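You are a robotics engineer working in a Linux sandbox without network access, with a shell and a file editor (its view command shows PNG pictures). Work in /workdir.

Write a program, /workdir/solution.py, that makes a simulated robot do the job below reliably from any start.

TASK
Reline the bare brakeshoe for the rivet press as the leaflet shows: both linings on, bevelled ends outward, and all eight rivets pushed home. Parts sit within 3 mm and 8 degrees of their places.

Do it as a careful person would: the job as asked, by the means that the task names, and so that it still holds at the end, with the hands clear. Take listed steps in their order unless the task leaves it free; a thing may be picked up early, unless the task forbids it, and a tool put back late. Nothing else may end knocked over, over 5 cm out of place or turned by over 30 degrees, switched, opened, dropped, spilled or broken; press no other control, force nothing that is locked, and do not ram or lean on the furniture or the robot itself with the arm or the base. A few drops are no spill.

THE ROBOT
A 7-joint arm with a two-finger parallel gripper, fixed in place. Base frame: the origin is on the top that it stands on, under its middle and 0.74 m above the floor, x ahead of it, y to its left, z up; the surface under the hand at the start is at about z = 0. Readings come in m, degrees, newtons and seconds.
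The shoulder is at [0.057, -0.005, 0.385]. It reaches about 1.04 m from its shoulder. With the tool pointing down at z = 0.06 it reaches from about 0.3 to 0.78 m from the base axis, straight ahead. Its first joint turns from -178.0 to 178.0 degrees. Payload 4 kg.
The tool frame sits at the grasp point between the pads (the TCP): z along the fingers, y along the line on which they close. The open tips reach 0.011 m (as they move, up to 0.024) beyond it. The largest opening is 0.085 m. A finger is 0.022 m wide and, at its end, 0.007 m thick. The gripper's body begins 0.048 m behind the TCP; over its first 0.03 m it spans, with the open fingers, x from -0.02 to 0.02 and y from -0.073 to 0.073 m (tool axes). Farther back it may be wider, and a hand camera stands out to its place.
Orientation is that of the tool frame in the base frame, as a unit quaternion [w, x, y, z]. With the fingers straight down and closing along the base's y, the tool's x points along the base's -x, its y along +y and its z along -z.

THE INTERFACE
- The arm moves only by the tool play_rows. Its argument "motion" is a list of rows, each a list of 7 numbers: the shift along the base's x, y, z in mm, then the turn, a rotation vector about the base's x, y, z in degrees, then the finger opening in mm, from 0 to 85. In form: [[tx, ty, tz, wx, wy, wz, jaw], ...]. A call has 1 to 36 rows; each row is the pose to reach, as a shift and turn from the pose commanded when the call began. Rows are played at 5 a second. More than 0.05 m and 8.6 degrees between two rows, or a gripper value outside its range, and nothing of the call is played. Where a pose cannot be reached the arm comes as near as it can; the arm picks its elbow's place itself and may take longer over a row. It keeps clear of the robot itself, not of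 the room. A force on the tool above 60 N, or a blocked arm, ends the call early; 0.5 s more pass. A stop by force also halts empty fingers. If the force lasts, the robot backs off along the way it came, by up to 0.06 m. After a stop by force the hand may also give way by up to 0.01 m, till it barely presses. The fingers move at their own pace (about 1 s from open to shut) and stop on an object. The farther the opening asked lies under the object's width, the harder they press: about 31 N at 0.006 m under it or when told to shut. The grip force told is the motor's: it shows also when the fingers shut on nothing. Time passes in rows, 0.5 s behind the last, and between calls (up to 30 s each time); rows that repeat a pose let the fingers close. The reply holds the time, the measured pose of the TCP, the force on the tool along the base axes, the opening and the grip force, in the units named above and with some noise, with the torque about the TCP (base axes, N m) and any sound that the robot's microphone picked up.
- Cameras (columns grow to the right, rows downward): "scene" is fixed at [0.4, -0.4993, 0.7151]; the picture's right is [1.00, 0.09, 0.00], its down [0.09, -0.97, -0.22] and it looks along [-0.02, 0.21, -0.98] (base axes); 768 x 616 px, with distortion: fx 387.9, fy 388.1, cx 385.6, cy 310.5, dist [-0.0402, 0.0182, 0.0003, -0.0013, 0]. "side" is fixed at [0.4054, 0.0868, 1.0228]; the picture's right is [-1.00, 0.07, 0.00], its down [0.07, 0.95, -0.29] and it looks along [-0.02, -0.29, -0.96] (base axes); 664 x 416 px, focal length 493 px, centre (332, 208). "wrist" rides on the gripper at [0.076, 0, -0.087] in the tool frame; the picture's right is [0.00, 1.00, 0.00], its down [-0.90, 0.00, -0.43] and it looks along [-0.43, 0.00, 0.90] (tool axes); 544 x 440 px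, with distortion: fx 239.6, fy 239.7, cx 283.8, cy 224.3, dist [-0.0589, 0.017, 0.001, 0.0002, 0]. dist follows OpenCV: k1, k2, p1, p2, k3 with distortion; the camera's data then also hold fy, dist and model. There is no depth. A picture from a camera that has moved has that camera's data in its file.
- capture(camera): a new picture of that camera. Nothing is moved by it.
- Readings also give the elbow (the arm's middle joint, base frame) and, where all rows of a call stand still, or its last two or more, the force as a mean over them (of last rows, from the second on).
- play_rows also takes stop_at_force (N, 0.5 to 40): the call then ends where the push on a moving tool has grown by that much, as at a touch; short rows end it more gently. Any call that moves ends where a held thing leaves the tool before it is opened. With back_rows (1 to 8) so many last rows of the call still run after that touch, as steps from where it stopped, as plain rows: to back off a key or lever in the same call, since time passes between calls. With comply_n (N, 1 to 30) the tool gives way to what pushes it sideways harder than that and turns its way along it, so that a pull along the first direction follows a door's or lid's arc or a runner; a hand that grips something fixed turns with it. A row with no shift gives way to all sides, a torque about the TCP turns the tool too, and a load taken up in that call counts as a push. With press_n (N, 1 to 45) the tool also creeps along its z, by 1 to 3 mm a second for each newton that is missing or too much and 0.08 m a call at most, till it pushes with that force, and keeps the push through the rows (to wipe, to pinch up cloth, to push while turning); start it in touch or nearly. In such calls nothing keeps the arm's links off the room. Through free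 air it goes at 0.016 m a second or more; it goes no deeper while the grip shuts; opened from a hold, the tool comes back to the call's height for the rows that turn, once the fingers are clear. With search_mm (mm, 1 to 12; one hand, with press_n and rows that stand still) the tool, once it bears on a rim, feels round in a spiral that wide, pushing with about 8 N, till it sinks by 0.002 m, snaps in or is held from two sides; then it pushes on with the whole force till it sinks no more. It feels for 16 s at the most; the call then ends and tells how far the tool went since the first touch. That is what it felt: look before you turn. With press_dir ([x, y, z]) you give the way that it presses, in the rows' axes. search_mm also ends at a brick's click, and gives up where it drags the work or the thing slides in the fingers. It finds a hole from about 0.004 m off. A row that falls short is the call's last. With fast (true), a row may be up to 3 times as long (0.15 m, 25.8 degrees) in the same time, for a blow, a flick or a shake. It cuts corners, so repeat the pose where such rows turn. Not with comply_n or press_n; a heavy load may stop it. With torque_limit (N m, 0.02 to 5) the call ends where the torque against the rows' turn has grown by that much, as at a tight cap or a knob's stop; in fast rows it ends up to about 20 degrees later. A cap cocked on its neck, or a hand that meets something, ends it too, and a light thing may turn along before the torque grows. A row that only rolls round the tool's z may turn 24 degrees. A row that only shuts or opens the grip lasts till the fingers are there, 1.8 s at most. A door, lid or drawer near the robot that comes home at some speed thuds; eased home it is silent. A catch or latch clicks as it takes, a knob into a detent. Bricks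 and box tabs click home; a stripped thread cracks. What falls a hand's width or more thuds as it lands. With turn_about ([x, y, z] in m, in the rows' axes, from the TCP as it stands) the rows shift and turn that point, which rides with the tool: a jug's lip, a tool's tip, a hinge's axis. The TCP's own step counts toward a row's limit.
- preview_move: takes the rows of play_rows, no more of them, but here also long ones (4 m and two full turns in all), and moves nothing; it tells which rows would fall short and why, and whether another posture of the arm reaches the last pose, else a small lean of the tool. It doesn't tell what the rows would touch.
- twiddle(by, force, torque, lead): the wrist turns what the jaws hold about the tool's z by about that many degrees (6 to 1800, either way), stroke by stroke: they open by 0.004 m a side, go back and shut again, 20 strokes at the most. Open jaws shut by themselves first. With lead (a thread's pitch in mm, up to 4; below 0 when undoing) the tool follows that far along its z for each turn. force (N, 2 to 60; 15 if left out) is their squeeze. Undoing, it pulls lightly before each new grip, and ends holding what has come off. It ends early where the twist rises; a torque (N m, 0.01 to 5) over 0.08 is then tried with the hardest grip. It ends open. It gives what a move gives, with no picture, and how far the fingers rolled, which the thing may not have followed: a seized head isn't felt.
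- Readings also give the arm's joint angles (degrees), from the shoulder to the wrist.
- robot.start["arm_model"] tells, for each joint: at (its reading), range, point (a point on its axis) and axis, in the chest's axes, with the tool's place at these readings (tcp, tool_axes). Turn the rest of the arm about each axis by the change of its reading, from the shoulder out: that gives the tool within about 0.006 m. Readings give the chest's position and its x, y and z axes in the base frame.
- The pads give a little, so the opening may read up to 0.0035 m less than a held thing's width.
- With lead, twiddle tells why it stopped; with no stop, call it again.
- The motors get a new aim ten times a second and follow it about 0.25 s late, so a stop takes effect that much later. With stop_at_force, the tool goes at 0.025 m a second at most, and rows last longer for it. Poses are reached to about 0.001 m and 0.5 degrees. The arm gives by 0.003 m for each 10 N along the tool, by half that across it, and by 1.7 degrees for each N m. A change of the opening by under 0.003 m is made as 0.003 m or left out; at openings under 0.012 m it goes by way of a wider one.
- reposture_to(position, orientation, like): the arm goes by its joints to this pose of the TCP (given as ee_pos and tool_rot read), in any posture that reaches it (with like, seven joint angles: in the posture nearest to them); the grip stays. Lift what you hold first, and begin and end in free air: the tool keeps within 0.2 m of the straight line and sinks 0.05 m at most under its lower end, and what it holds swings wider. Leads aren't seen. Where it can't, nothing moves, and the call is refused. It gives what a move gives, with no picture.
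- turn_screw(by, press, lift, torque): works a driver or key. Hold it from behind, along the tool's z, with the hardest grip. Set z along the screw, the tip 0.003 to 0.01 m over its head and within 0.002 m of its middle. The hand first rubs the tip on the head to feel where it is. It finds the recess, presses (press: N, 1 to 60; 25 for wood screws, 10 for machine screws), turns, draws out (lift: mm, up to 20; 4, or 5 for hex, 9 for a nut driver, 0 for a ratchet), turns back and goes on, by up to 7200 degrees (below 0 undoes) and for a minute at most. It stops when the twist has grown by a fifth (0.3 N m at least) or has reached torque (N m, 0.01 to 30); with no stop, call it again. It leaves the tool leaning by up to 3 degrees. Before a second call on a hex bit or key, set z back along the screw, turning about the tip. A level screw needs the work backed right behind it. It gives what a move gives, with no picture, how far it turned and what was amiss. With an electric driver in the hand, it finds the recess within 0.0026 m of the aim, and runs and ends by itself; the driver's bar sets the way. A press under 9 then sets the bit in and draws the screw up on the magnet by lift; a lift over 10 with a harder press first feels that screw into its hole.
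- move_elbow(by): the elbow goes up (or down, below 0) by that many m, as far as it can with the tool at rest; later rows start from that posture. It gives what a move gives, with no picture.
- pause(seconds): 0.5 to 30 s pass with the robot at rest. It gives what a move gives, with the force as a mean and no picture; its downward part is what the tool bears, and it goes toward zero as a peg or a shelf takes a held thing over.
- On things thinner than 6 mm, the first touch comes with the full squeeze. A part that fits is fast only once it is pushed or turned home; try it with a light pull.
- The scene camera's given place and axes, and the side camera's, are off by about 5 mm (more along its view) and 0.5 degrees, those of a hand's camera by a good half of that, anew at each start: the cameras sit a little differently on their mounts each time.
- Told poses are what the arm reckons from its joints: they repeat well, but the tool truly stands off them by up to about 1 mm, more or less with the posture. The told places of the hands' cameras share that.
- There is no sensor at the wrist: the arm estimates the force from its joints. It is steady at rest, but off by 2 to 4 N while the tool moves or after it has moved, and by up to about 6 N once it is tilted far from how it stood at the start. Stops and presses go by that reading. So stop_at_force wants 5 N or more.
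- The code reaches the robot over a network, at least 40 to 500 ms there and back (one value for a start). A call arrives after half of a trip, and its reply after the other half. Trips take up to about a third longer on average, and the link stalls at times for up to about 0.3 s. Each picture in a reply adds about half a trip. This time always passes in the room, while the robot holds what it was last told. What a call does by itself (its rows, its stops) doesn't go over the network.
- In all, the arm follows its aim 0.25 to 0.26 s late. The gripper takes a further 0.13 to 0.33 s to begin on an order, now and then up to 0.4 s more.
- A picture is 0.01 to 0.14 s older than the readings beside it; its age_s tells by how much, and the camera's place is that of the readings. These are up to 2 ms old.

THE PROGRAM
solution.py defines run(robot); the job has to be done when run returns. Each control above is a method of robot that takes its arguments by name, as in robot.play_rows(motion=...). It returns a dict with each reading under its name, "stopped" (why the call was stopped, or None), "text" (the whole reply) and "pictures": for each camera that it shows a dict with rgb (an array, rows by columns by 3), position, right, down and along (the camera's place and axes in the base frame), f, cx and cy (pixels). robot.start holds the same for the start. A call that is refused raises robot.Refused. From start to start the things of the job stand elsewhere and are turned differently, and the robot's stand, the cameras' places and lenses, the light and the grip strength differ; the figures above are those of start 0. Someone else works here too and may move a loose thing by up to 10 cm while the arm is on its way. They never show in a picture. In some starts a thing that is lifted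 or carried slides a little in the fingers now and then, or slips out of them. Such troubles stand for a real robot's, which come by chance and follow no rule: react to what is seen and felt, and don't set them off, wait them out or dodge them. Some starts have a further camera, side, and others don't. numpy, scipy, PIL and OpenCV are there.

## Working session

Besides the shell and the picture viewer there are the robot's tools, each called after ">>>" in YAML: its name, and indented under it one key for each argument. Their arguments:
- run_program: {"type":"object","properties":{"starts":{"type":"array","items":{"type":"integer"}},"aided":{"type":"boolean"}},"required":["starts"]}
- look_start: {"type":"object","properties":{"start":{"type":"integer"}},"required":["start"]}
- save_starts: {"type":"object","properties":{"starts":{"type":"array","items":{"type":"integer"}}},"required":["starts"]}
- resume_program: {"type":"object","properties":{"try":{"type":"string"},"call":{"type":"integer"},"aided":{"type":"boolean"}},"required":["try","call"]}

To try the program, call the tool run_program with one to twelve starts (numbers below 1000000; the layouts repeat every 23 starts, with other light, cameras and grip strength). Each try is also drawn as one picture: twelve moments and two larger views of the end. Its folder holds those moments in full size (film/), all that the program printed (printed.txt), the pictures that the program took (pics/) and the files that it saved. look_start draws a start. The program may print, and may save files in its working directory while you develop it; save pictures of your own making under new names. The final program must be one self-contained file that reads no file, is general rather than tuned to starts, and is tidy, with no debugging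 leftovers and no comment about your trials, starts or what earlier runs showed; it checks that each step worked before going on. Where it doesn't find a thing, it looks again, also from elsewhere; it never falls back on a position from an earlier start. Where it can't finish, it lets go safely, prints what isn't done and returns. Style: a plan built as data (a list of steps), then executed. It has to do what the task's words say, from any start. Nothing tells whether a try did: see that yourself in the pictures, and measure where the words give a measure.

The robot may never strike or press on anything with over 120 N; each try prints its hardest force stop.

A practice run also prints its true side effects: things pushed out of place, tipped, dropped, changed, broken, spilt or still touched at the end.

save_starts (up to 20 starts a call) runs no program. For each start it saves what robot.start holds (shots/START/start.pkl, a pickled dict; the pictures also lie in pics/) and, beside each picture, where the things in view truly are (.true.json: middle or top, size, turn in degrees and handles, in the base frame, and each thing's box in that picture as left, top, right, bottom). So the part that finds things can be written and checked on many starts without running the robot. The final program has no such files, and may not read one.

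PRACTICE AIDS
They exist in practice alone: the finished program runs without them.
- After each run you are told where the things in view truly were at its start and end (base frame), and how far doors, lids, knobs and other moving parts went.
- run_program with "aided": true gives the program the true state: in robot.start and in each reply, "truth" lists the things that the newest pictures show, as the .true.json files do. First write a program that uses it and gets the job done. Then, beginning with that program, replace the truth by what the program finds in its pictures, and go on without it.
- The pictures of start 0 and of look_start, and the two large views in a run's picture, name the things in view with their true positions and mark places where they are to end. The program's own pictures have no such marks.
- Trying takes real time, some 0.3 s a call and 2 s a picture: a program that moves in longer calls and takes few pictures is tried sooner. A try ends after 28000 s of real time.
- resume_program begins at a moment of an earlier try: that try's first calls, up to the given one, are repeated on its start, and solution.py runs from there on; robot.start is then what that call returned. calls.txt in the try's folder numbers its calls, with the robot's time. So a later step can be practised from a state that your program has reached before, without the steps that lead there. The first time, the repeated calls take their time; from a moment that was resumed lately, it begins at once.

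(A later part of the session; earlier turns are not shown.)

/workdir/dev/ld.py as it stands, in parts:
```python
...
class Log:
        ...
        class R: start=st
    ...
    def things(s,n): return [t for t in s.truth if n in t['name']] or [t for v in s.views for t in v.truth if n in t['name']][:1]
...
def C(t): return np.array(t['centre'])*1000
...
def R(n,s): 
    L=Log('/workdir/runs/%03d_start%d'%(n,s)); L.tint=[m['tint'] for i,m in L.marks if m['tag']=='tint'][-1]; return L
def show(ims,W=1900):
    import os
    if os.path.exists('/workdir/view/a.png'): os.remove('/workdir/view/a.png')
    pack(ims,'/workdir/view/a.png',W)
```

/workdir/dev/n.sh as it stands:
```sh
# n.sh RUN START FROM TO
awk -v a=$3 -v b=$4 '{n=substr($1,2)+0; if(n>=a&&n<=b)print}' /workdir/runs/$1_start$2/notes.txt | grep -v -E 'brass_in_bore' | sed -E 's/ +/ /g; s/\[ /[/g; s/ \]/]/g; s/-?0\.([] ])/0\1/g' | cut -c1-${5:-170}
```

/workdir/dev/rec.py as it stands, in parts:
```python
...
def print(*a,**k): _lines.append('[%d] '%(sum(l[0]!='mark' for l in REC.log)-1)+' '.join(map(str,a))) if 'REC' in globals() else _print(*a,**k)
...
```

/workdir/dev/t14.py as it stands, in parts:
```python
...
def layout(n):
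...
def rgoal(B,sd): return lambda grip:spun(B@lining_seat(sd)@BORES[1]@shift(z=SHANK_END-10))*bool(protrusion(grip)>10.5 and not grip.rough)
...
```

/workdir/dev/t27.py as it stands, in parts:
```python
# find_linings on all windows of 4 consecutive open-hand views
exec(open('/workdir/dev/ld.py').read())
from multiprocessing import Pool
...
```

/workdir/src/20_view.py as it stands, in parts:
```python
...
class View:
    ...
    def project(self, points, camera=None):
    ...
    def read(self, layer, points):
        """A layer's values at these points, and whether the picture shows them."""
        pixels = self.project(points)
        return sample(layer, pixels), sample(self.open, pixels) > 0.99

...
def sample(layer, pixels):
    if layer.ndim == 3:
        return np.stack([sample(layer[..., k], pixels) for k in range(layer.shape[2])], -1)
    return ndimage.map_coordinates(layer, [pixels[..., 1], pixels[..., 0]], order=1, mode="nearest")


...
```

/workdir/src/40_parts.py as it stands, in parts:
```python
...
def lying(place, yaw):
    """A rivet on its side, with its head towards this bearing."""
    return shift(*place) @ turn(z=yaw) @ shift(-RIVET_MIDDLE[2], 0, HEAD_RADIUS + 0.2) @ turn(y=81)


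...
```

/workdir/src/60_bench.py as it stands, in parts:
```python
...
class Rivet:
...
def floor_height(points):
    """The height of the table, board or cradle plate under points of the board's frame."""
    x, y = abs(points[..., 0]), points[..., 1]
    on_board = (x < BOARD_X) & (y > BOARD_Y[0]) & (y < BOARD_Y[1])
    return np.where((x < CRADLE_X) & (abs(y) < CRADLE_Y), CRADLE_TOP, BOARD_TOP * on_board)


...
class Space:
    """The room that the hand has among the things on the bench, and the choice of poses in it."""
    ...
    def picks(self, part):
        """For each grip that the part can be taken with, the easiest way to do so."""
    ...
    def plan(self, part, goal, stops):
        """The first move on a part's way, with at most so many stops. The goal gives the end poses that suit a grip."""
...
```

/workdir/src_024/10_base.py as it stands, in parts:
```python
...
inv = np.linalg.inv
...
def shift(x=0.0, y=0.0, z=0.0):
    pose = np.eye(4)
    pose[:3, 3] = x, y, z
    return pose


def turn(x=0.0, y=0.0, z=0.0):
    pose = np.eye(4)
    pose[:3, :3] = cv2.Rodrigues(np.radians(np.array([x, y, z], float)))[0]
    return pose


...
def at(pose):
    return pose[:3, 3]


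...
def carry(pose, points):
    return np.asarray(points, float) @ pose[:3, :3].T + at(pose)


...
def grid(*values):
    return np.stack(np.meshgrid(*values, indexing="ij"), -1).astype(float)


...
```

>>> run_program:
  starts: [59,70,71,72,73,74,76,77,79,82,85,88]
  aided: true

```text
start 59: the program ran to its end; ended at 654 s after 366 calls; force stops 0; side effects: none; picture: runs/025_start59/film.png
truly, at the start (base frame, m): brake lining middle [0.515, 0.273, 0.017], turned -46.0 degrees; lining rivet middle [0.63, 0.228, 0.024], turned 23.0 degrees; lining rivet middle [0.652, 0.064, 0.024], turned 169.0 degrees; lining rivet middle [0.676, 0.088, 0.024], turned 165.0 degrees; lining rivet middle [0.658, 0.213, 0.024], turned -47.0 degrees; brake lining middle [0.188, -0.135, 0.023], turned 51.0 degrees; lining rivet middle [0.189, -0.274, 0.024], turned 157.0 degrees; lining rivet middle [0.216, -0.296, 0.024], turned -127.0 degrees; lining rivet middle [0.334, -0.286, 0.024], turned 91.0 degrees; lining rivet middle [0.255, -0.309, 0.024], turned -2.0 degrees; bare brakeshoe middle [0.385, 0.011, 0.054], turned -135.0 degrees; lining leaflet middle [0.594, -0.217, 0.133], turned -134.0 degrees; lining board middle [0.414, -0.018, 0.011], turned -135.0 degrees
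truly, at the end (base frame, m): brake lining middle [0.43, 0.055, 0.081], turned 45.0 degrees; lining rivet middle [0.438, 0.084, 0.064], turned -25.0 degrees; lining rivet middle [0.459, 0.063, 0.064], turned -149.0 degrees; lining rivet middle [0.419, 0.023, 0.088], turned 145.0 degrees; lining rivet middle [0.398, 0.044, 0.088], turned -32.0 degrees; brake lining middle [0.341, -0.034, 0.081], turned -135.0 degrees; lining rivet middle [0.333, -0.064, 0.064], turned -174.0 degrees; lining rivet middle [0.352, -0.002, 0.088], turned -101.0 degrees; lining rivet middle [0.373, -0.023, 0.088], turned 102.0 degrees; lining rivet middle [0.312, -0.042, 0.064], turned 84.0 degrees; bare brakeshoe middle [0.385, 0.011, 0.054], turned -135.0 degrees; lining leaflet middle [0.594, -0.217, 0.133], turned -134.0 degrees; lining board middle [0.414, -0.018, 0.011], turned -135.0 degrees

start 70: the program ran to its end; ended at 725 s after 355 calls; force stops 0; side effects: none; picture: runs/025_start70/film.png
truly, at the start (base frame, m): brake lining middle [0.614, 0.339, 0.02], turned -15.0 degrees; lining rivet middle [0.771, 0.155, 0.024], turned 6.0 degrees; lining rivet middle [0.77, 0.286, 0.012], turned -36.0 degrees; lining rivet middle [0.708, 0.289, 0.024], turned -115.0 degrees; lining rivet middle [0.74, 0.189, 0.024], turned -94.0 degrees; brake lining middle [0.218, -0.089, 0.023], turned -125.0 degrees; lining rivet middle [0.384, -0.244, 0.024], turned -53.0 degrees; lining rivet middle [0.399, -0.197, 0.024], turned -146.0 degrees; lining rivet middle [0.303, -0.118, 0.024], turned 91.0 degrees; lining rivet middle [0.351, -0.225, 0.024], turned 105.0 degrees; bare brakeshoe middle [0.456, 0.081, 0.054], turned -135.0 degrees; lining board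 middle [0.484, 0.053, 0.011], turned -135.0 degrees; lining leaflet middle [0.756, -0.049, 0.133], turned -136.0 degrees
truly, at the end (base frame, m): brake lining middle [0.501, 0.126, 0.081], turned 45.0 degrees; lining rivet middle [0.53, 0.134, 0.064], turned 8.0 degrees; lining rivet middle [0.49, 0.094, 0.088], turned -35.0 degrees; lining rivet middle [0.469, 0.115, 0.088], turned -104.0 degrees; lining rivet middle [0.509, 0.155, 0.064], turned 126.0 degrees; brake lining middle [0.412, 0.036, 0.081], turned -135.0 degrees; lining rivet middle [0.422, 0.069, 0.088], turned -32.0 degrees; lining rivet middle [0.444, 0.048, 0.088], turned -124.0 degrees; lining rivet middle [0.403, 0.007, 0.064], turned 106.0 degrees; lining rivet middle [0.382, 0.028, 0.064], turned 58.0 degrees; bare brakeshoe middle [0.456, 0.081, 0.054], turned -135.0 degrees; lining board middle [0.484, 0.053, 0.011], turned -135.0 degrees; lining leaflet middle [0.756, -0.049, 0.133], turned -136.0 degrees

start 71: the program ran to its end; ended at 601 s after 344 calls; force stops 0; side effects: none; picture: runs/025_start71/film.png
truly, at the start (base frame, m): brake lining middle [0.185, 0.515, 0.017], turned 14.0 degrees; lining rivet middle [0.402, 0.624, 0.024], turned -171.0 degrees; lining rivet middle [0.295, 0.539, 0.024], turned 26.0 degrees; lining rivet middle [0.313, 0.592, 0.024], turned -179.0 degrees; lining rivet middle [0.395, 0.53, 0.024], turned -176.0 degrees; brake lining middle [0.23, 0.016, 0.023], turned -90.0 degrees; lining rivet middle [0.409, 0.025, 0.024], turned 31.0 degrees; lining rivet middle [0.309, -0.041, 0.024], turned -135.0 degrees; lining rivet middle [0.404, -0.067, 0.024], turned -178.0 degrees; lining rivet middle [0.337, 0.055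, 0.017], turned -81.0 degrees; lining leaflet middle [0.559, 0.271, 0.133], turned -90.0 degrees; blue shorts middle [0.295, -0.224, 0.033], its own corners (two of the hem, then the upper outer ends) [[0.287, -0.276, 0.001], [0.404, -0.271, 0.001], [0.418, -0.163, 0.003], [0.269, -0.136, 0.003]], the middle of its top edge [0.374, -0.208, 0.001], 18% lying open
truly, at the end (base frame, m): brake lining middle [0.265, 0.343, 0.081], turned 90.0 degrees; lining rivet middle [0.28, 0.313, 0.088], turned -173.0 degrees; lining rivet middle [0.28, 0.37, 0.064], turned 9.0 degrees; lining rivet middle [0.25, 0.37, 0.064], turned -146.0 degrees; lining rivet middle [0.25, 0.313, 0.088], turned -153.0 degrees; brake lining middle [0.265, 0.217, 0.081], turned -90.0 degrees; lining rivet middle [0.25, 0.248, 0.088], turned -6.0 degrees; lining rivet middle [0.28, 0.248, 0.088], turned -121.0 degrees; lining rivet middle [0.28, 0.19, 0.064], turned 128.0 degrees; lining leaflet middle [0.559, 0.271, 0.133], turned -90.0 degrees; blue shorts middle [0.295, -0.224, 0.033], its own corners (two of the hem, then the upper outer ends) [[0.287, -0.276, 0.001], [0.404, -0.271, 0.001], [0.418, -0.163, 0.003], [0.269, -0.136, 0.003]], the middle of its top edge [0.374, -0.208, 0.001], 18% lying open

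start 72: the program ran to its end; ended at 729 s after 374 calls; force stops 0; side effects: none; picture: runs/025_start72/film.png
truly, at the start (base frame, m): brake lining middle [0.241, 0.513, 0.023], turned -104.0 degrees; lining rivet middle [0.416, 0.54, 0.024], turned -63.0 degrees; lining rivet middle [0.442, 0.502, 0.024], turned -139.0 degrees; lining rivet middle [0.378, 0.613, 0.024], turned 180.0 degrees; lining rivet middle [0.343, 0.649, 0.012], turned 94.0 degrees; brake lining middle [0.23, 0.016, 0.023], turned -90.0 degrees; lining rivet middle [0.458, -0.02, 0.005], turned 53.0 degrees; lining rivet middle [0.45, 0.015, 0.012], turned 4.0 degrees; lining rivet middle [0.334, 0.007, 0.024], turned -137.0 degrees; lining rivet middle [0.324, -0.053, 0.024], turned 19.0 degrees; bare brakeshoe middle [0.265, 0.28, 0.054], turned -90.0 degrees; lining board middle [0.305, 0.28, 0.011], turned -90.0 degrees; lining leaflet middle [0.582, 0.293, 0.133], turned -90.0 degrees
truly, at the end (base frame, m): brake lining middle [0.264, 0.343, 0.081], turned 90.0 degrees; lining rivet middle [0.25, 0.313, 0.088], turned -34.0 degrees; lining rivet middle [0.28, 0.313, 0.088], turned -147.0 degrees; lining rivet middle [0.28, 0.37, 0.065], turned 171.0 degrees; lining rivet middle [0.25, 0.37, 0.064], turned 103.0 degrees; brake lining middle [0.265, 0.217, 0.081], turned -90.0 degrees; lining rivet middle [0.25, 0.248, 0.088], turned 17.0 degrees; lining rivet middle [0.25, 0.191, 0.064], turned -122.0 degrees; lining rivet middle [0.28, 0.248, 0.088], turned 33.0 degrees; bare brakeshoe middle [0.265, 0.28, 0.054], turned -90.0 degrees; lining board middle [0.305, 0.28, 0.011], turned -90.0 degrees; lining leaflet middle [0.582, 0.293, 0.133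], turned -90.0 degrees

start 73: the program ran to its end; ended at 628 s after 401 calls; force stops 0; side effects: none; picture: runs/025_start73/film.png
truly, at the start (base frame, m): brake lining middle [0.139, 0.443, 0.017], turned 51.0 degrees; lining rivet middle [0.295, 0.675, 0.024], turned -86.0 degrees; lining rivet middle [0.46, 0.673, 0.005], turned 98.0 degrees; lining rivet middle [0.355, 0.661, 0.024], turned 10.0 degrees; lining rivet middle [0.283, 0.635, 0.024], turned -118.0 degrees; brake lining middle [0.23, 0.066, 0.023], turned -90.0 degrees; lining rivet middle [0.452, 0.005, 0.012], turned -60.0 degrees; lining rivet middle [0.329, 0.107, 0.024], turned 51.0 degrees; lining rivet middle [0.441, 0.098, 0.024], turned -108.0 degrees; lining rivet middle [0.358, -0.039, 0.012], turned 39.0 degrees; lining leaflet middle [0.576, 0.329, 0.133], turned -89.0 degrees; lining board middle [0.305, 0.33, 0.011], turned -90.0 degrees; bare brakeshoe middle [0.265, 0.33, 0.054], turned -90.0 degrees
truly, at the end (base frame, m): brake lining middle [0.264, 0.393, 0.081], turned 90.0 degrees; lining rivet middle [0.28, 0.42, 0.064], turned -103.0 degrees; lining rivet middle [0.25, 0.42, 0.064], turned -9.0 degrees; lining rivet middle [0.28, 0.363, 0.088], turned -9.0 degrees; lining rivet middle [0.25, 0.363, 0.088], turned -123.0 degrees; brake lining middle [0.265, 0.267, 0.081], turned -90.0 degrees; lining rivet middle [0.25, 0.241, 0.064], turned 29.0 degrees; lining rivet middle [0.28, 0.298, 0.088], turned -78.0 degrees; lining leaflet middle [0.576, 0.329, 0.133], turned -89.0 degrees; lining board middle [0.305, 0.33, 0.011], turned -90.0 degrees; bare brakeshoe middle [0.265, 0.33, 0.054], turned -90.0 degrees

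start 74: the program ran to its end; ended at 749 s after 384 calls; force stops 0; side effects: none; picture: runs/025_start74/film.png
truly, at the start (base frame, m): brake lining middle [0.194, 0.7, 0.019], turned 91.0 degrees; lining rivet middle [0.437, 0.633, 0.024], turned -1.0 degrees; lining rivet middle [0.387, 0.615, 0.024], turned 10.0 degrees; lining rivet middle [0.44, 0.603, 0.024], turned -152.0 degrees; lining rivet middle [0.291, 0.644, 0.024], turned 121.0 degrees; brake lining middle [0.23, 0.116, 0.023], turned -90.0 degrees; lining rivet middle [0.392, 0.036, 0.024], turned -19.0 degrees; lining rivet middle [0.46, 0.058, 0.005], turned -91.0 degrees; lining rivet middle [0.303, 0.1, 0.024], turned 156.0 degrees; lining rivet middle [0.3, 0.069, 0.024], turned -122.0 degrees; bare brakeshoe middle [0.265, 0.38, 0.054], turned -90.0 degrees; lining board middle [0.305, 0.38, 0.011], turned -90.0 degrees; lining leaflet middle [0.57, 0.381, 0.133], turned -92.0 degrees
truly, at the end (base frame, m): brake lining middle [0.265, 0.443, 0.081], turned 90.0 degrees; lining rivet middle [0.28, 0.413, 0.088], turned -21.0 degrees; lining rivet middle [0.25, 0.413, 0.088], turned 11.0 degrees; lining rivet middle [0.25, 0.47, 0.064], turned -123.0 degrees; lining rivet middle [0.28, 0.47, 0.064], turned 129.0 degrees; brake lining middle [0.265, 0.317, 0.081], turned -90.0 degrees; lining rivet middle [0.28, 0.348, 0.088], turned -31.0 degrees; lining rivet middle [0.28, 0.291, 0.064], turned -29.0 degrees; lining rivet middle [0.25, 0.348, 0.088], turned 146.0 degrees; lining rivet middle [0.25, 0.291, 0.064], turned -129.0 degrees; bare brakeshoe middle [0.265, 0.38, 0.054], turned -90.0 degrees; lining board middle [0.305, 0.38, 0.011], turned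 -90.0 degrees; lining leaflet middle [0.57, 0.381, 0.133], turned -92.0 degrees

start 76: the program ran to its end; ended at 548 s after 353 calls; force stops 0; side effects: none; picture: runs/025_start76/film.png
truly, at the start (base frame, m): brake lining middle [0.219, 0.626, 0.019], turned -134.0 degrees; lining rivet middle [0.331, 0.535, 0.024], turned -52.0 degrees; lining rivet middle [0.346, 0.601, 0.024], turned -128.0 degrees; lining rivet middle [0.414, 0.546, 0.024], turned -112.0 degrees; lining rivet middle [0.384, 0.59, 0.024], turned -81.0 degrees; brake lining middle [0.23, 0.016, 0.023], turned -90.0 degrees; lining rivet middle [0.393, 0.038, 0.024], turned 166.0 degrees; lining rivet middle [0.374, -0.065, 0.024], turned 79.0 degrees; lining rivet middle [0.329, -0.094, 0.005], turned -151.0 degrees; lining rivet middle [0.262, -0.079, 0.024], turned 87.0 degrees; bare brakeshoe middle [0.265, 0.28, 0.054], turned -90.0 degrees; lining board middle [0.305, 0.28, 0.011], turned -90.0 degrees; lining leaflet middle [0.565, 0.234, 0.133], turned -88.0 degrees
truly, at the end (base frame, m): brake lining middle [0.265, 0.343, 0.081], turned 90.0 degrees; lining rivet middle [0.25, 0.37, 0.064], turned -50.0 degrees; lining rivet middle [0.28, 0.37, 0.065], turned -151.0 degrees; lining rivet middle [0.25, 0.313, 0.088], turned -87.0 degrees; lining rivet middle [0.28, 0.313, 0.088], turned -101.0 degrees; brake lining middle [0.265, 0.217, 0.081], turned -90.0 degrees; lining rivet middle [0.28, 0.247, 0.088], turned 169.0 degrees; lining rivet middle [0.25, 0.248, 0.088], turned 80.0 degrees; lining rivet middle [0.28, 0.191, 0.064], turned -172.0 degrees; lining rivet middle [0.25, 0.191, 0.064], turned 166.0 degrees; bare brakeshoe middle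 [0.265, 0.28, 0.054], turned -90.0 degrees; lining board middle [0.305, 0.28, 0.011], turned -90.0 degrees; lining leaflet middle [0.565, 0.234, 0.133], turned -88.0 degrees

start 77: the program ran to its end; ended at 502 s after 283 calls; force stops 0; side effects: none; picture: runs/025_start77/film.png
truly, at the start (base frame, m): brake lining middle [0.213, 0.626, 0.023], turned 30.0 degrees; lining rivet middle [0.401, 0.619, 0.024], turned -51.0 degrees; lining rivet middle [0.305, 0.68, 0.024], turned 93.0 degrees; lining rivet middle [0.443, 0.663, 0.024], turned 85.0 degrees; lining rivet middle [0.351, 0.669, 0.024], turned 58.0 degrees; brake lining middle [0.236, 0.098, 0.023], turned 93.0 degrees; lining rivet middle [0.387, 0.067, 0.024], turned 99.0 degrees; lining rivet middle [0.454, 0.019, 0.012], turned -20.0 degrees; lining rivet middle [0.363, -0.016, 0.024], turned 150.0 degrees; lining rivet middle [0.319, -0.002, 0.024], turned 149.0 degrees; lining leaflet middle [0.576, 0.338, 0.133], turned -89.0 degrees; bare brakeshoe middle [0.265, 0.33, 0.054], turned -90.0 degrees; lining board middle [0.305, 0.33, 0.011], turned -90.0 degrees
truly, at the end (base frame, m): brake lining middle [0.265, 0.393, 0.081], turned 90.0 degrees; lining rivet middle [0.25, 0.363, 0.088], turned -33.0 degrees; lining rivet middle [0.28, 0.42, 0.064], turned 78.0 degrees; lining rivet middle [0.25, 0.42, 0.064], turned 77.0 degrees; lining rivet middle [0.28, 0.363, 0.088], turned 33.0 degrees; brake lining middle [0.265, 0.267, 0.081], turned -90.0 degrees; lining rivet middle [0.28, 0.297, 0.088], turned 89.0 degrees; lining rivet middle [0.28, 0.24, 0.064], turned -29.0 degrees; lining rivet middle [0.25, 0.24, 0.064], turned 129.0 degrees; lining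 rivet middle [0.25, 0.297, 0.088], turned 147.0 degrees; lining leaflet middle [0.576, 0.338, 0.133], turned -89.0 degrees; bare brakeshoe middle [0.265, 0.33, 0.054], turned -90.0 degrees; lining board middle [0.305, 0.33, 0.011], turned -90.0 degrees

start 79: the program ran to its end; ended at 679 s after 428 calls; force stops 0; side effects: none; picture: runs/025_start79/film.png
truly, at the start (base frame, m): brake lining middle [0.235, 0.683, 0.022], turned -33.0 degrees; lining rivet middle [0.418, 0.591, 0.024], turned 111.0 degrees; lining rivet middle [0.417, 0.635, 0.024], turned 109.0 degrees; lining rivet middle [0.424, 0.689, 0.024], turned 71.0 degrees; lining rivet middle [0.413, 0.558, 0.024], turned -64.0 degrees; brake lining middle [0.21, 0.06, 0.023], turned 95.0 degrees; lining rivet middle [0.365, -0.04, 0.012], turned -55.0 degrees; lining rivet middle [0.436, 0.094, 0.024], turned 48.0 degrees; lining rivet middle [0.332, -0.036, 0.012], turned -60.0 degrees; lining rivet middle [0.275, 0.072, 0.024], turned 48.0 degrees; lining leaflet middle [0.56, 0.363, 0.133], turned -90.0 degrees; bare brakeshoe middle [0.265, 0.33, 0.054], turned -90.0 degrees; lining board middle [0.305, 0.33, 0.011], turned -90.0 degrees; blue shorts middle [0.295, -0.174, 0.033], its own corners (two of the hem, then the upper outer ends) [[0.287, -0.226, 0.001], [0.404, -0.221, 0.001], [0.418, -0.113, 0.003], [0.269, -0.086, 0.003]], the middle of its top edge [0.374, -0.158, 0.001], 18% lying open
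truly, at the end (base frame, m): brake lining middle [0.264, 0.393, 0.081], turned 90.0 degrees; lining rivet middle [0.25, 0.363, 0.088], turned 102.0 degrees; lining rivet middle [0.25, 0.42, 0.064], turned -77.0 degrees; lining rivet middle [0.28, 0.363, 0.088], turned 32.0 degrees; lining rivet middle [0.28, 0.42, 0.064], turned -51.0 degrees; brake lining middle [0.265, 0.267, 0.081], turned -90.0 degrees; lining rivet middle [0.25, 0.298, 0.088], turned -56.0 degrees; lining rivet middle [0.28, 0.297, 0.088], turned 11.0 degrees; lining rivet middle [0.28, 0.24, 0.064], turned -7.0 degrees; lining rivet middle [0.25, 0.24, 0.064], turned 29.0 degrees; lining leaflet middle [0.56, 0.363, 0.133], turned -90.0 degrees; bare brakeshoe middle [0.265, 0.33, 0.054], turned -90.0 degrees; lining board middle [0.305, 0.33, 0.011], turned -90.0 degrees; blue shorts middle [0.295, -0.174, 0.033], its own corners (two of the hem, then the upper outer ends) [[0.287, -0.226, 0.001], [0.404, -0.221, 0.001], [0.418, -0.113, 0.003], [0.269, -0.086, 0.003]], the middle of its top edge [0.374, -0.158, 0.001], 18% lying open

start 82: the program ran to its end; ended at 644 s after 337 calls; force stops 0; side effects: none; picture: runs/025_start82/film.png
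truly, at the start (base frame, m): brake lining middle [0.515, 0.273, 0.017], turned -46.0 degrees; lining rivet middle [0.63, 0.228, 0.024], turned 23.0 degrees; lining rivet middle [0.652, 0.064, 0.024], turned 169.0 degrees; lining rivet middle [0.676, 0.088, 0.024], turned 165.0 degrees; lining rivet middle [0.658, 0.213, 0.024], turned -47.0 degrees; brake lining middle [0.188, -0.135, 0.023], turned 51.0 degrees; lining rivet middle [0.189, -0.274, 0.024], turned 157.0 degrees; lining rivet middle [0.216, -0.296, 0.024], turned -127.0 degrees; lining rivet middle [0.334, -0.286, 0.024], turned 91.0 degrees; lining rivet middle [0.255, -0.309, 0.024], turned -2.0 degrees; bare brakeshoe middle [0.385, 0.011, 0.054], turned -135.0 degrees; lining board middle [0.414, -0.018, 0.011], turned -135.0 degrees; lining leaflet middle [0.594, -0.217, 0.133], turned -134.0 degrees
truly, at the end (base frame, m): brake lining middle [0.43, 0.055, 0.081], turned 45.0 degrees; lining rivet middle [0.419, 0.023, 0.088], turned 10.0 degrees; lining rivet middle [0.398, 0.044, 0.088], turned 168.0 degrees; lining rivet middle [0.438, 0.085, 0.064], turned 148.0 degrees; lining rivet middle [0.459, 0.063, 0.064], turned -54.0 degrees; brake lining middle [0.341, -0.034, 0.081], turned -135.0 degrees; lining rivet middle [0.333, -0.064, 0.064], turned -121.0 degrees; lining rivet middle [0.352, -0.002, 0.088], turned -118.0 degrees; lining rivet middle [0.373, -0.023, 0.088], turned 100.0 degrees; lining rivet middle [0.312, -0.042, 0.064], turned 84.0 degrees; bare brakeshoe middle [0.385, 0.011, 0.054], turned -135.0 degrees; lining board middle [0.414, -0.018, 0.011], turned -135.0 degrees; lining leaflet middle [0.594, -0.217, 0.133], turned -134.0 degrees

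start 85: the program ran to its end; ended at 661 s after 388 calls; force stops 0; side effects: none; picture: runs/025_start85/film.png
truly, at the start (base frame, m): brake lining middle [0.133, 0.713, 0.017], turned 162.0 degrees; lining rivet middle [0.307, 0.693, 0.024], turned 127.0 degrees; lining rivet middle [0.4, 0.746, 0.012], turned 139.0 degrees; lining rivet middle [0.231, 0.711, 0.024], turned -113.0 degrees; lining rivet middle [0.233, 0.68, 0.024], turned -155.0 degrees; brake lining middle [0.18, 0.166, 0.023], turned -90.0 degrees; lining rivet middle [0.377, 0.104, 0.024], turned -155.0 degrees; lining rivet middle [0.306, 0.065, 0.012], turned -130.0 degrees; lining rivet middle [0.33, 0.168, 0.024], turned -103.0 degrees; lining rivet middle [0.269, 0.12, 0.024], turned 143.0 degrees; bare brakeshoe middle [0.215, 0.43, 0.054], turned -90.0 degrees; lining board middle [0.255, 0.43, 0.011], turned -90.0 degrees
truly, at the end (base frame, m): brake lining middle [0.215, 0.493, 0.081], turned 90.0 degrees; lining rivet middle [0.2, 0.52, 0.064], turned 129.0 degrees; lining rivet middle [0.23, 0.463, 0.088], turned -170.0 degrees; lining rivet middle [0.2, 0.463, 0.088], turned -99.0 degrees; lining rivet middle [0.23, 0.52, 0.064], turned -171.0 degrees; brake lining middle [0.215, 0.367, 0.081], turned -90.0 degrees; lining rivet middle [0.2, 0.34, 0.064], turned 151.0 degrees; lining rivet middle [0.23, 0.397, 0.088], turned -78.0 degrees; lining rivet middle [0.2, 0.397, 0.088], turned 147.0 degrees; bare brakeshoe middle [0.215, 0.43, 0.054], turned -90.0 degrees; lining board middle [0.255, 0.43, 0.011], turned -90.0 degrees

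start 88: the program ran to its end; ended at 596 s after 334 calls; force stops 0; side effects: none; picture: runs/025_start88/film.png
truly, at the start (base frame, m): brake lining middle [0.255, 0.614, 0.023], turned 37.0 degrees; lining rivet middle [0.296, 0.518, 0.024], turned 67.0 degrees; lining rivet middle [0.328, 0.522, 0.024], turned -5.0 degrees; lining rivet middle [0.458, 0.51, 0.005], turned -101.0 degrees; lining rivet middle [0.407, 0.627, 0.024], turned -179.0 degrees; brake lining middle [0.23, 0.016, 0.023], turned -90.0 degrees; lining rivet middle [0.396, -0.013, 0.024], turned -10.0 degrees; lining rivet middle [0.389, 0.043, 0.024], turned -22.0 degrees; lining rivet middle [0.346, 0.001, 0.024], turned 144.0 degrees; lining rivet middle [0.433, 0.001, 0.024], turned -158.0 degrees; lining leaflet middle [0.58, 0.28, 0.133], turned -90.0 degrees; bare brakeshoe middle [0.265, 0.28, 0.054], turned -90.0 degrees; lining board middle [0.305, 0.28, 0.011], turned -90.0 degrees
truly, at the end (base frame, m): brake lining middle [0.265, 0.343, 0.081], turned 90.0 degrees; lining rivet middle [0.28, 0.37, 0.064], turned 48.0 degrees; lining rivet middle [0.28, 0.313, 0.088], turned -33.0 degrees; lining rivet middle [0.25, 0.313, 0.088], turned -169.0 degrees; brake lining middle [0.266, 0.217, 0.081], turned -90.0 degrees; lining rivet middle [0.25, 0.191, 0.064], turned 76.0 degrees; lining rivet middle [0.25, 0.248, 0.088], turned -33.0 degrees; lining rivet middle [0.28, 0.191, 0.064], turned -152.0 degrees; lining leaflet middle [0.58, 0.28, 0.133], turned -90.0 degrees; bare brakeshoe middle [0.265, 0.28, 0.054], turned -90.0 degrees; lining board middle [0.305, 0.28, 0.011], turned -90.0 degrees
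```

```bash
cd /workdir; OMP_NUM_THREADS=1 python dev/s.py 025 | cut -c1-150
```

```text
--- start59 feels 11111111 unwinds 2 relays 1 misfit ['0.21', '0.34', '0.24', '0.56']
    [97] insert rivet 2 left: the rivet is not where it was
    [217] lay lining right: stopped in row 3: the held thing left the tool; the commanded pose is now the measured one
    [366] The shoe is relined.
    truth: rivets [1.2, 0.7, 1.0, 1.0, 1.0, 1.0, 1.2, 1.7] max force 3.0
--- start70 feels 11111111 unwinds 0 relays 2 misfit ['0.64', '0.36', '0.44', '0.43']
    [75] insert rivet 1 left: the rivet is not where it was
    [355] The shoe is relined.
    truth: rivets [1.4, 1.2, 1.4, 1.2, 0.7, 1.2, 1.0, 1.2] max force 4.0
--- start71 feels 11111111 unwinds 1 relays 2 misfit ['0.16', '0.17', '0.42', '0.75']
    [344] The shoe is relined.
    truth: rivets [1.2, 1.4, 1.2, 1.4, 0.6, 1.4, 0.6, 1.4] max force 4.0
--- start72 feels 11111111 unwinds 1 relays 2 misfit ['0.44', '0.27', '0.36', '0.85']
    [56] lay lining left: stopped in row 4: the held thing left the tool; the commanded pose is now the measured one
    [374] The shoe is relined.
    truth: rivets [1.2, 1.7, 1.2, 1.4, 0.6, 0.4, 0.6, 0.4] max force 5.0
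--- start73 feels 11113113 unwinds 0 relays 2 misfit ['0.51', '1.12', '0.24', '1.30']
    [215] lay lining right: the lining is not where it was
    [401] The shoe is relined.
    truth: rivets [1.2, 1.4, 1.2, 1.4, 0.6, 0.4, 0.6, 0.4] max force 6.0
--- start74 feels 11111121 unwinds 4 relays 2 misfit ['0.36', '0.41', '0.39', '0.34', '0.55']
    [260] insert rivet 4 right: stopped in row 10: the held thing left the tool; the commanded pose is now the measured one
    [326]   !! play_rows 620.4 None ['out of reach, approached as far as the arm can: row 22 (row 22: joint 5, 7 at its end (1 is at the shoulder); sh
    [382] The shoe is relined.
    truth: rivets [1.2, 1.4, 1.2, 1.4, 0.6, 0.4, 0.6, 0.4] max force 4.0
--- start76 feels 11111111 unwinds 0 relays 2 misfit ['0.12', '0.33', '0.29', '0.53']
    [353] The shoe is relined.
    truth: rivets [1.2, 1.7, 1.2, 1.4, 1.2, 0.4, 0.6, 0.4] max force 5.0
--- start77 feels 11111111 unwinds 0 relays 0 misfit ['0.54', '0.45', '0.26', '0.78']
    [283] The shoe is relined.
    truth: rivets [1.2, 1.4, 1.2, 1.4, 1.2, 1.4, 1.2, 1.4] max force 7.0
--- start79 feels 11111111 unwinds 0 relays 3 misfit ['0.57', '0.29', '0.25', '0.43', '0.94']
    [109] insert rivet 1 left: stopped in row 4: the held thing left the tool; the commanded pose is now the measured one
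    [319] insert rivet 3 right: stopped in row 10: the held thing left the tool; the commanded pose is now the measured one
    [428] The shoe is relined.
    truth: rivets [1.2, 1.4, 1.2, 1.4, 1.2, 1.4, 0.6, 1.4] max force 6.0
--- start82 feels 11111111 unwinds 0 relays 1 misfit ['0.25', '0.38', '0.69', '0.42']
    [98] insert rivet 2 left: the rivet is not where it was
    [337] The shoe is relined.
    truth: rivets [1.2, 0.7, 1.0, 1.2, 1.0, 1.0, 1.2, 1.7] max force 5.0
--- start85 feels 11111111 unwinds 0 relays 3 misfit ['0.17', '0.40', '0.53', '0.96']
    [74] insert rivet 1 left: the rivet is not where it was
    [388] The shoe is relined.
    truth: rivets [1.2, 1.4, 1.2, 1.4, 1.2, 1.4, 1.2, 0.4] max force 5.0
--- start88 feels 11111111 unwinds 0 relays 2 misfit ['0.78', '0.69', '0.72', '0.16']
    [334] The shoe is relined.
    truth: rivets [1.2, 1.4, 1.2, 1.4, 0.6, 0.4, 0.6, 0.4] max force 5.0
```

```bash
cd /workdir && cat > /tmp/a.py <<'E'
exec(open('/workdir/dev/ld.py').read())
ims=[]
for s in (71,82):
    L=R(25,s); lf=L.things('leaflet')[0]; P=shift(*C(lf))@turn(z=lf['yaw'])@turn(x=-30)
    G=carry(P,grid(np.arange(-215,215,.5),(-2,),np.arange(160,-160,-.5))[:,0].swapaxes(0,1))
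    def sc(v):
        u=v.project(G[::40,::40]); ok=sample(v.open,u)>.99
        return ok.mean()**3*cv2.contourArea(cv2.convexHull(u[ok].astype(np.float32))) if ok.sum()>9 else 0
    v=max(L.views,key=sc); ims.append(sample(v.rgb,v.project(G)))
show(ims)
E
OMP_NUM_THREADS=1 python /tmp/a.py; sh dev/n.sh 025 74 314 332 220 | grep -v survey; sh dev/n.sh 025 73 255 300 120 | grep -E 'refit_held|insert_rivet>|confirm_lin|choose' | head -12
```

```text
[314] pick_up>grip 0 gap 11.9
[315] pick_up>touch False left 0.2
[316] travel>raise_elbow [-6. 71. -41. 122. 22. -15. 61.] [23. 60 -2. 122. 64. -44. 4.]
[319] inspect_load>refit_held [1.2 -0.1 0] [-0.2 0 0] True
[321] lower>touch True left 8.3
[324] travel>raise_elbow [74. 83. 48. 42. 153. -99. -140] [68. 80 27. 42. 172. -96. -149.]
[326] !! play_rows 620.4 None ['out of reach, approached as far as the arm can: row 22 (row 22: joint 5, 7 at its end (1 is at the shoulder); short by 0.002 m and 4.0 degrees)']
[328] untwist>unwind [67. 14. 2. 132. -2. 12. -102.]
[255] fetch>choose rivet at [232. 175.8 33.5] tilt 1 cost 2.3 lam 22 w12 stop None j [32. 50 0 124. 89. 22. 12.]
[266] inspect_load>refit_held [-0.4 0 0] [-0.1 0 0] True
[266] confirm_lining>fit_lining [-0.1 -0.3 0.1] [0.1 0.2 0.1] sup 0.91
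[268] insert_rivet>touch True left 6.7
[271] inspect_load>refit_held [0 0 0] [-0.1 0 0] True
[271] confirm_lining>fit_lining [0.5 0.1 0.2] [0.1 0.2 -0.2] sup 0.92
[273] insert_rivet>touch True left 6.6
[276] inspect_load>refit_held [0.1 0 0] [-0.1 0 0] True
[276] confirm_lining>fit_lining [-0.2 0.9 0.2] [0 0 -0.5] sup 0.91
[278] insert_rivet>touch False left 0.1
[286] confirm_lining>fit_lining [-0.6 0.2 0.2] [0 0.1 0.7] sup 0.91
[287] fetch>choose rivet at [222.8 64.2 33.5] tilt 1 cost 2.3 lam 22 w12 stop None j [38. 50 0 123. 35. 27. 12.]
```

View /workdir/view/a.png

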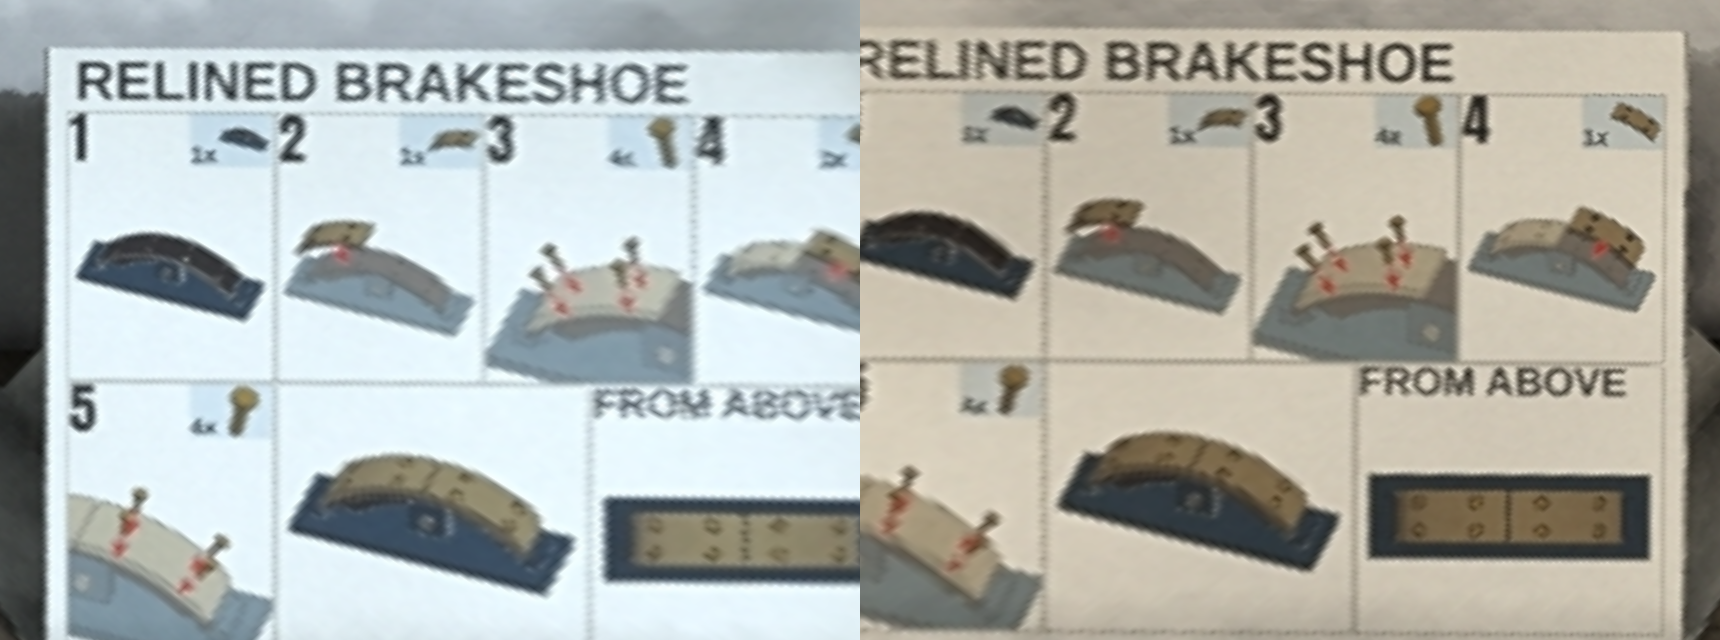

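```bash
cd /workdir && cat > dev/t29.py <<'E'
exec(open('/workdir/dev/t14.py').read().split("if __name__")[0])
from multiprocessing import Pool
B,g,leaf,P=layout(int(sys.argv[1])); S=Space(B,[leaf,carry(B,cloth)],[],0)
def one(a):
    x,y=a; q=np.array([x,y,0.]); k=0
    for yaw in range(10,360,90):
        r=Rivet(B@lying((x,y,floor_height(q)),yaw+x+y))
        k+=bool(S.plan(r,rgoal(B,np.sign(x+.1)),2)) if S.picks(r) else 0
    return k
xs=range(-420,421,30); ys=[-200,-160,-125,-110,-85,-60,-35,35,60,100,150,170,195,215]
with Pool(2) as PP: res=np.array(PP.map(one,[(x,y) for y in ys for x in xs],4)).reshape(len(ys),-1)
print('leaflet',at(inv(B)@P))
for y,r in list(zip(ys,res))[::-1]: print('%5d'%y,''.join('0123.'[k] for k in r))
E
time OMP_NUM_THREADS=1 timeout 560 python dev/t29.py 2
cat > /tmp/a.py <<'E'
import glob,re
for d in sorted(glob.glob('runs/01[2-4]_*')+glob.glob('runs/02[4-9]_*')):
    N=open(d+'/notes.txt').read().split('\n'); slip=False; last=''
    for l in N:
        if 'insert rivet' in l and ('left the tool' in l or 'not in the fingers' in l or 'not come up' in l): slip=True
        if '>survey' in l:
            if slip:
                new=[r for r in re.findall(r'r\[([^]]*)\](\d+)',l) if int(r[1])>45]; print(d[5:],[(' '.join(a.split()),b) for a,b in new]); slip=False
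E
python /tmp/a.py
```

```text
012_start3 [('301 203 5', '84')]
012_start8 []
014_start27 [('-27 123 19', '78')]
024_start58 [('-254 79 14', '179')]
024_start59 [('-167 23 18', '79')]
024_start59 [('-167 25 18', '78')]
024_start61 [('297 162 18', '80')]
025_start74 [('168 165 18', '80')]
025_start79 [('-279 129 18', '79')]
025_start79 [('204 42 18', '81')]
real	9m20.014s
user	0m0.878s
sys	0m0.079s
```

```bash
cd /workdir && sed -i 's/k+=bool(S.plan(r,rgoal(B,np.sign(x+.1)),2)) if S.picks(r) else 0/k+=bool(S.picks(r))/' dev/t29.py && time OMP_NUM_THREADS=1 timeout 560 python dev/t29.py 2
```

```text
leaflet [  9. 199.   0.]
  215 2......0000000000000003......
  195 2..2..30000000000000002......
  170 ..2.......................2..
  150 ..1.......................1..
  100 ..1.......................1.0
   60 ..1..........2..2.........1.0
   35 ..0.......211201112.....3.0.2
  -35 ..0......32120100000......0.1
  -60 ..0........1..12.00.3.....0..
  -85 ..3.............310322....02.
 -110 ...2..2..2..2310000011000113.
 -125 ................00001.01213.2
 -160 ................200200100100.
 -200 ................0000000000012
real	1m4.992s
user	2m7.285s
sys	0m0.180s
```

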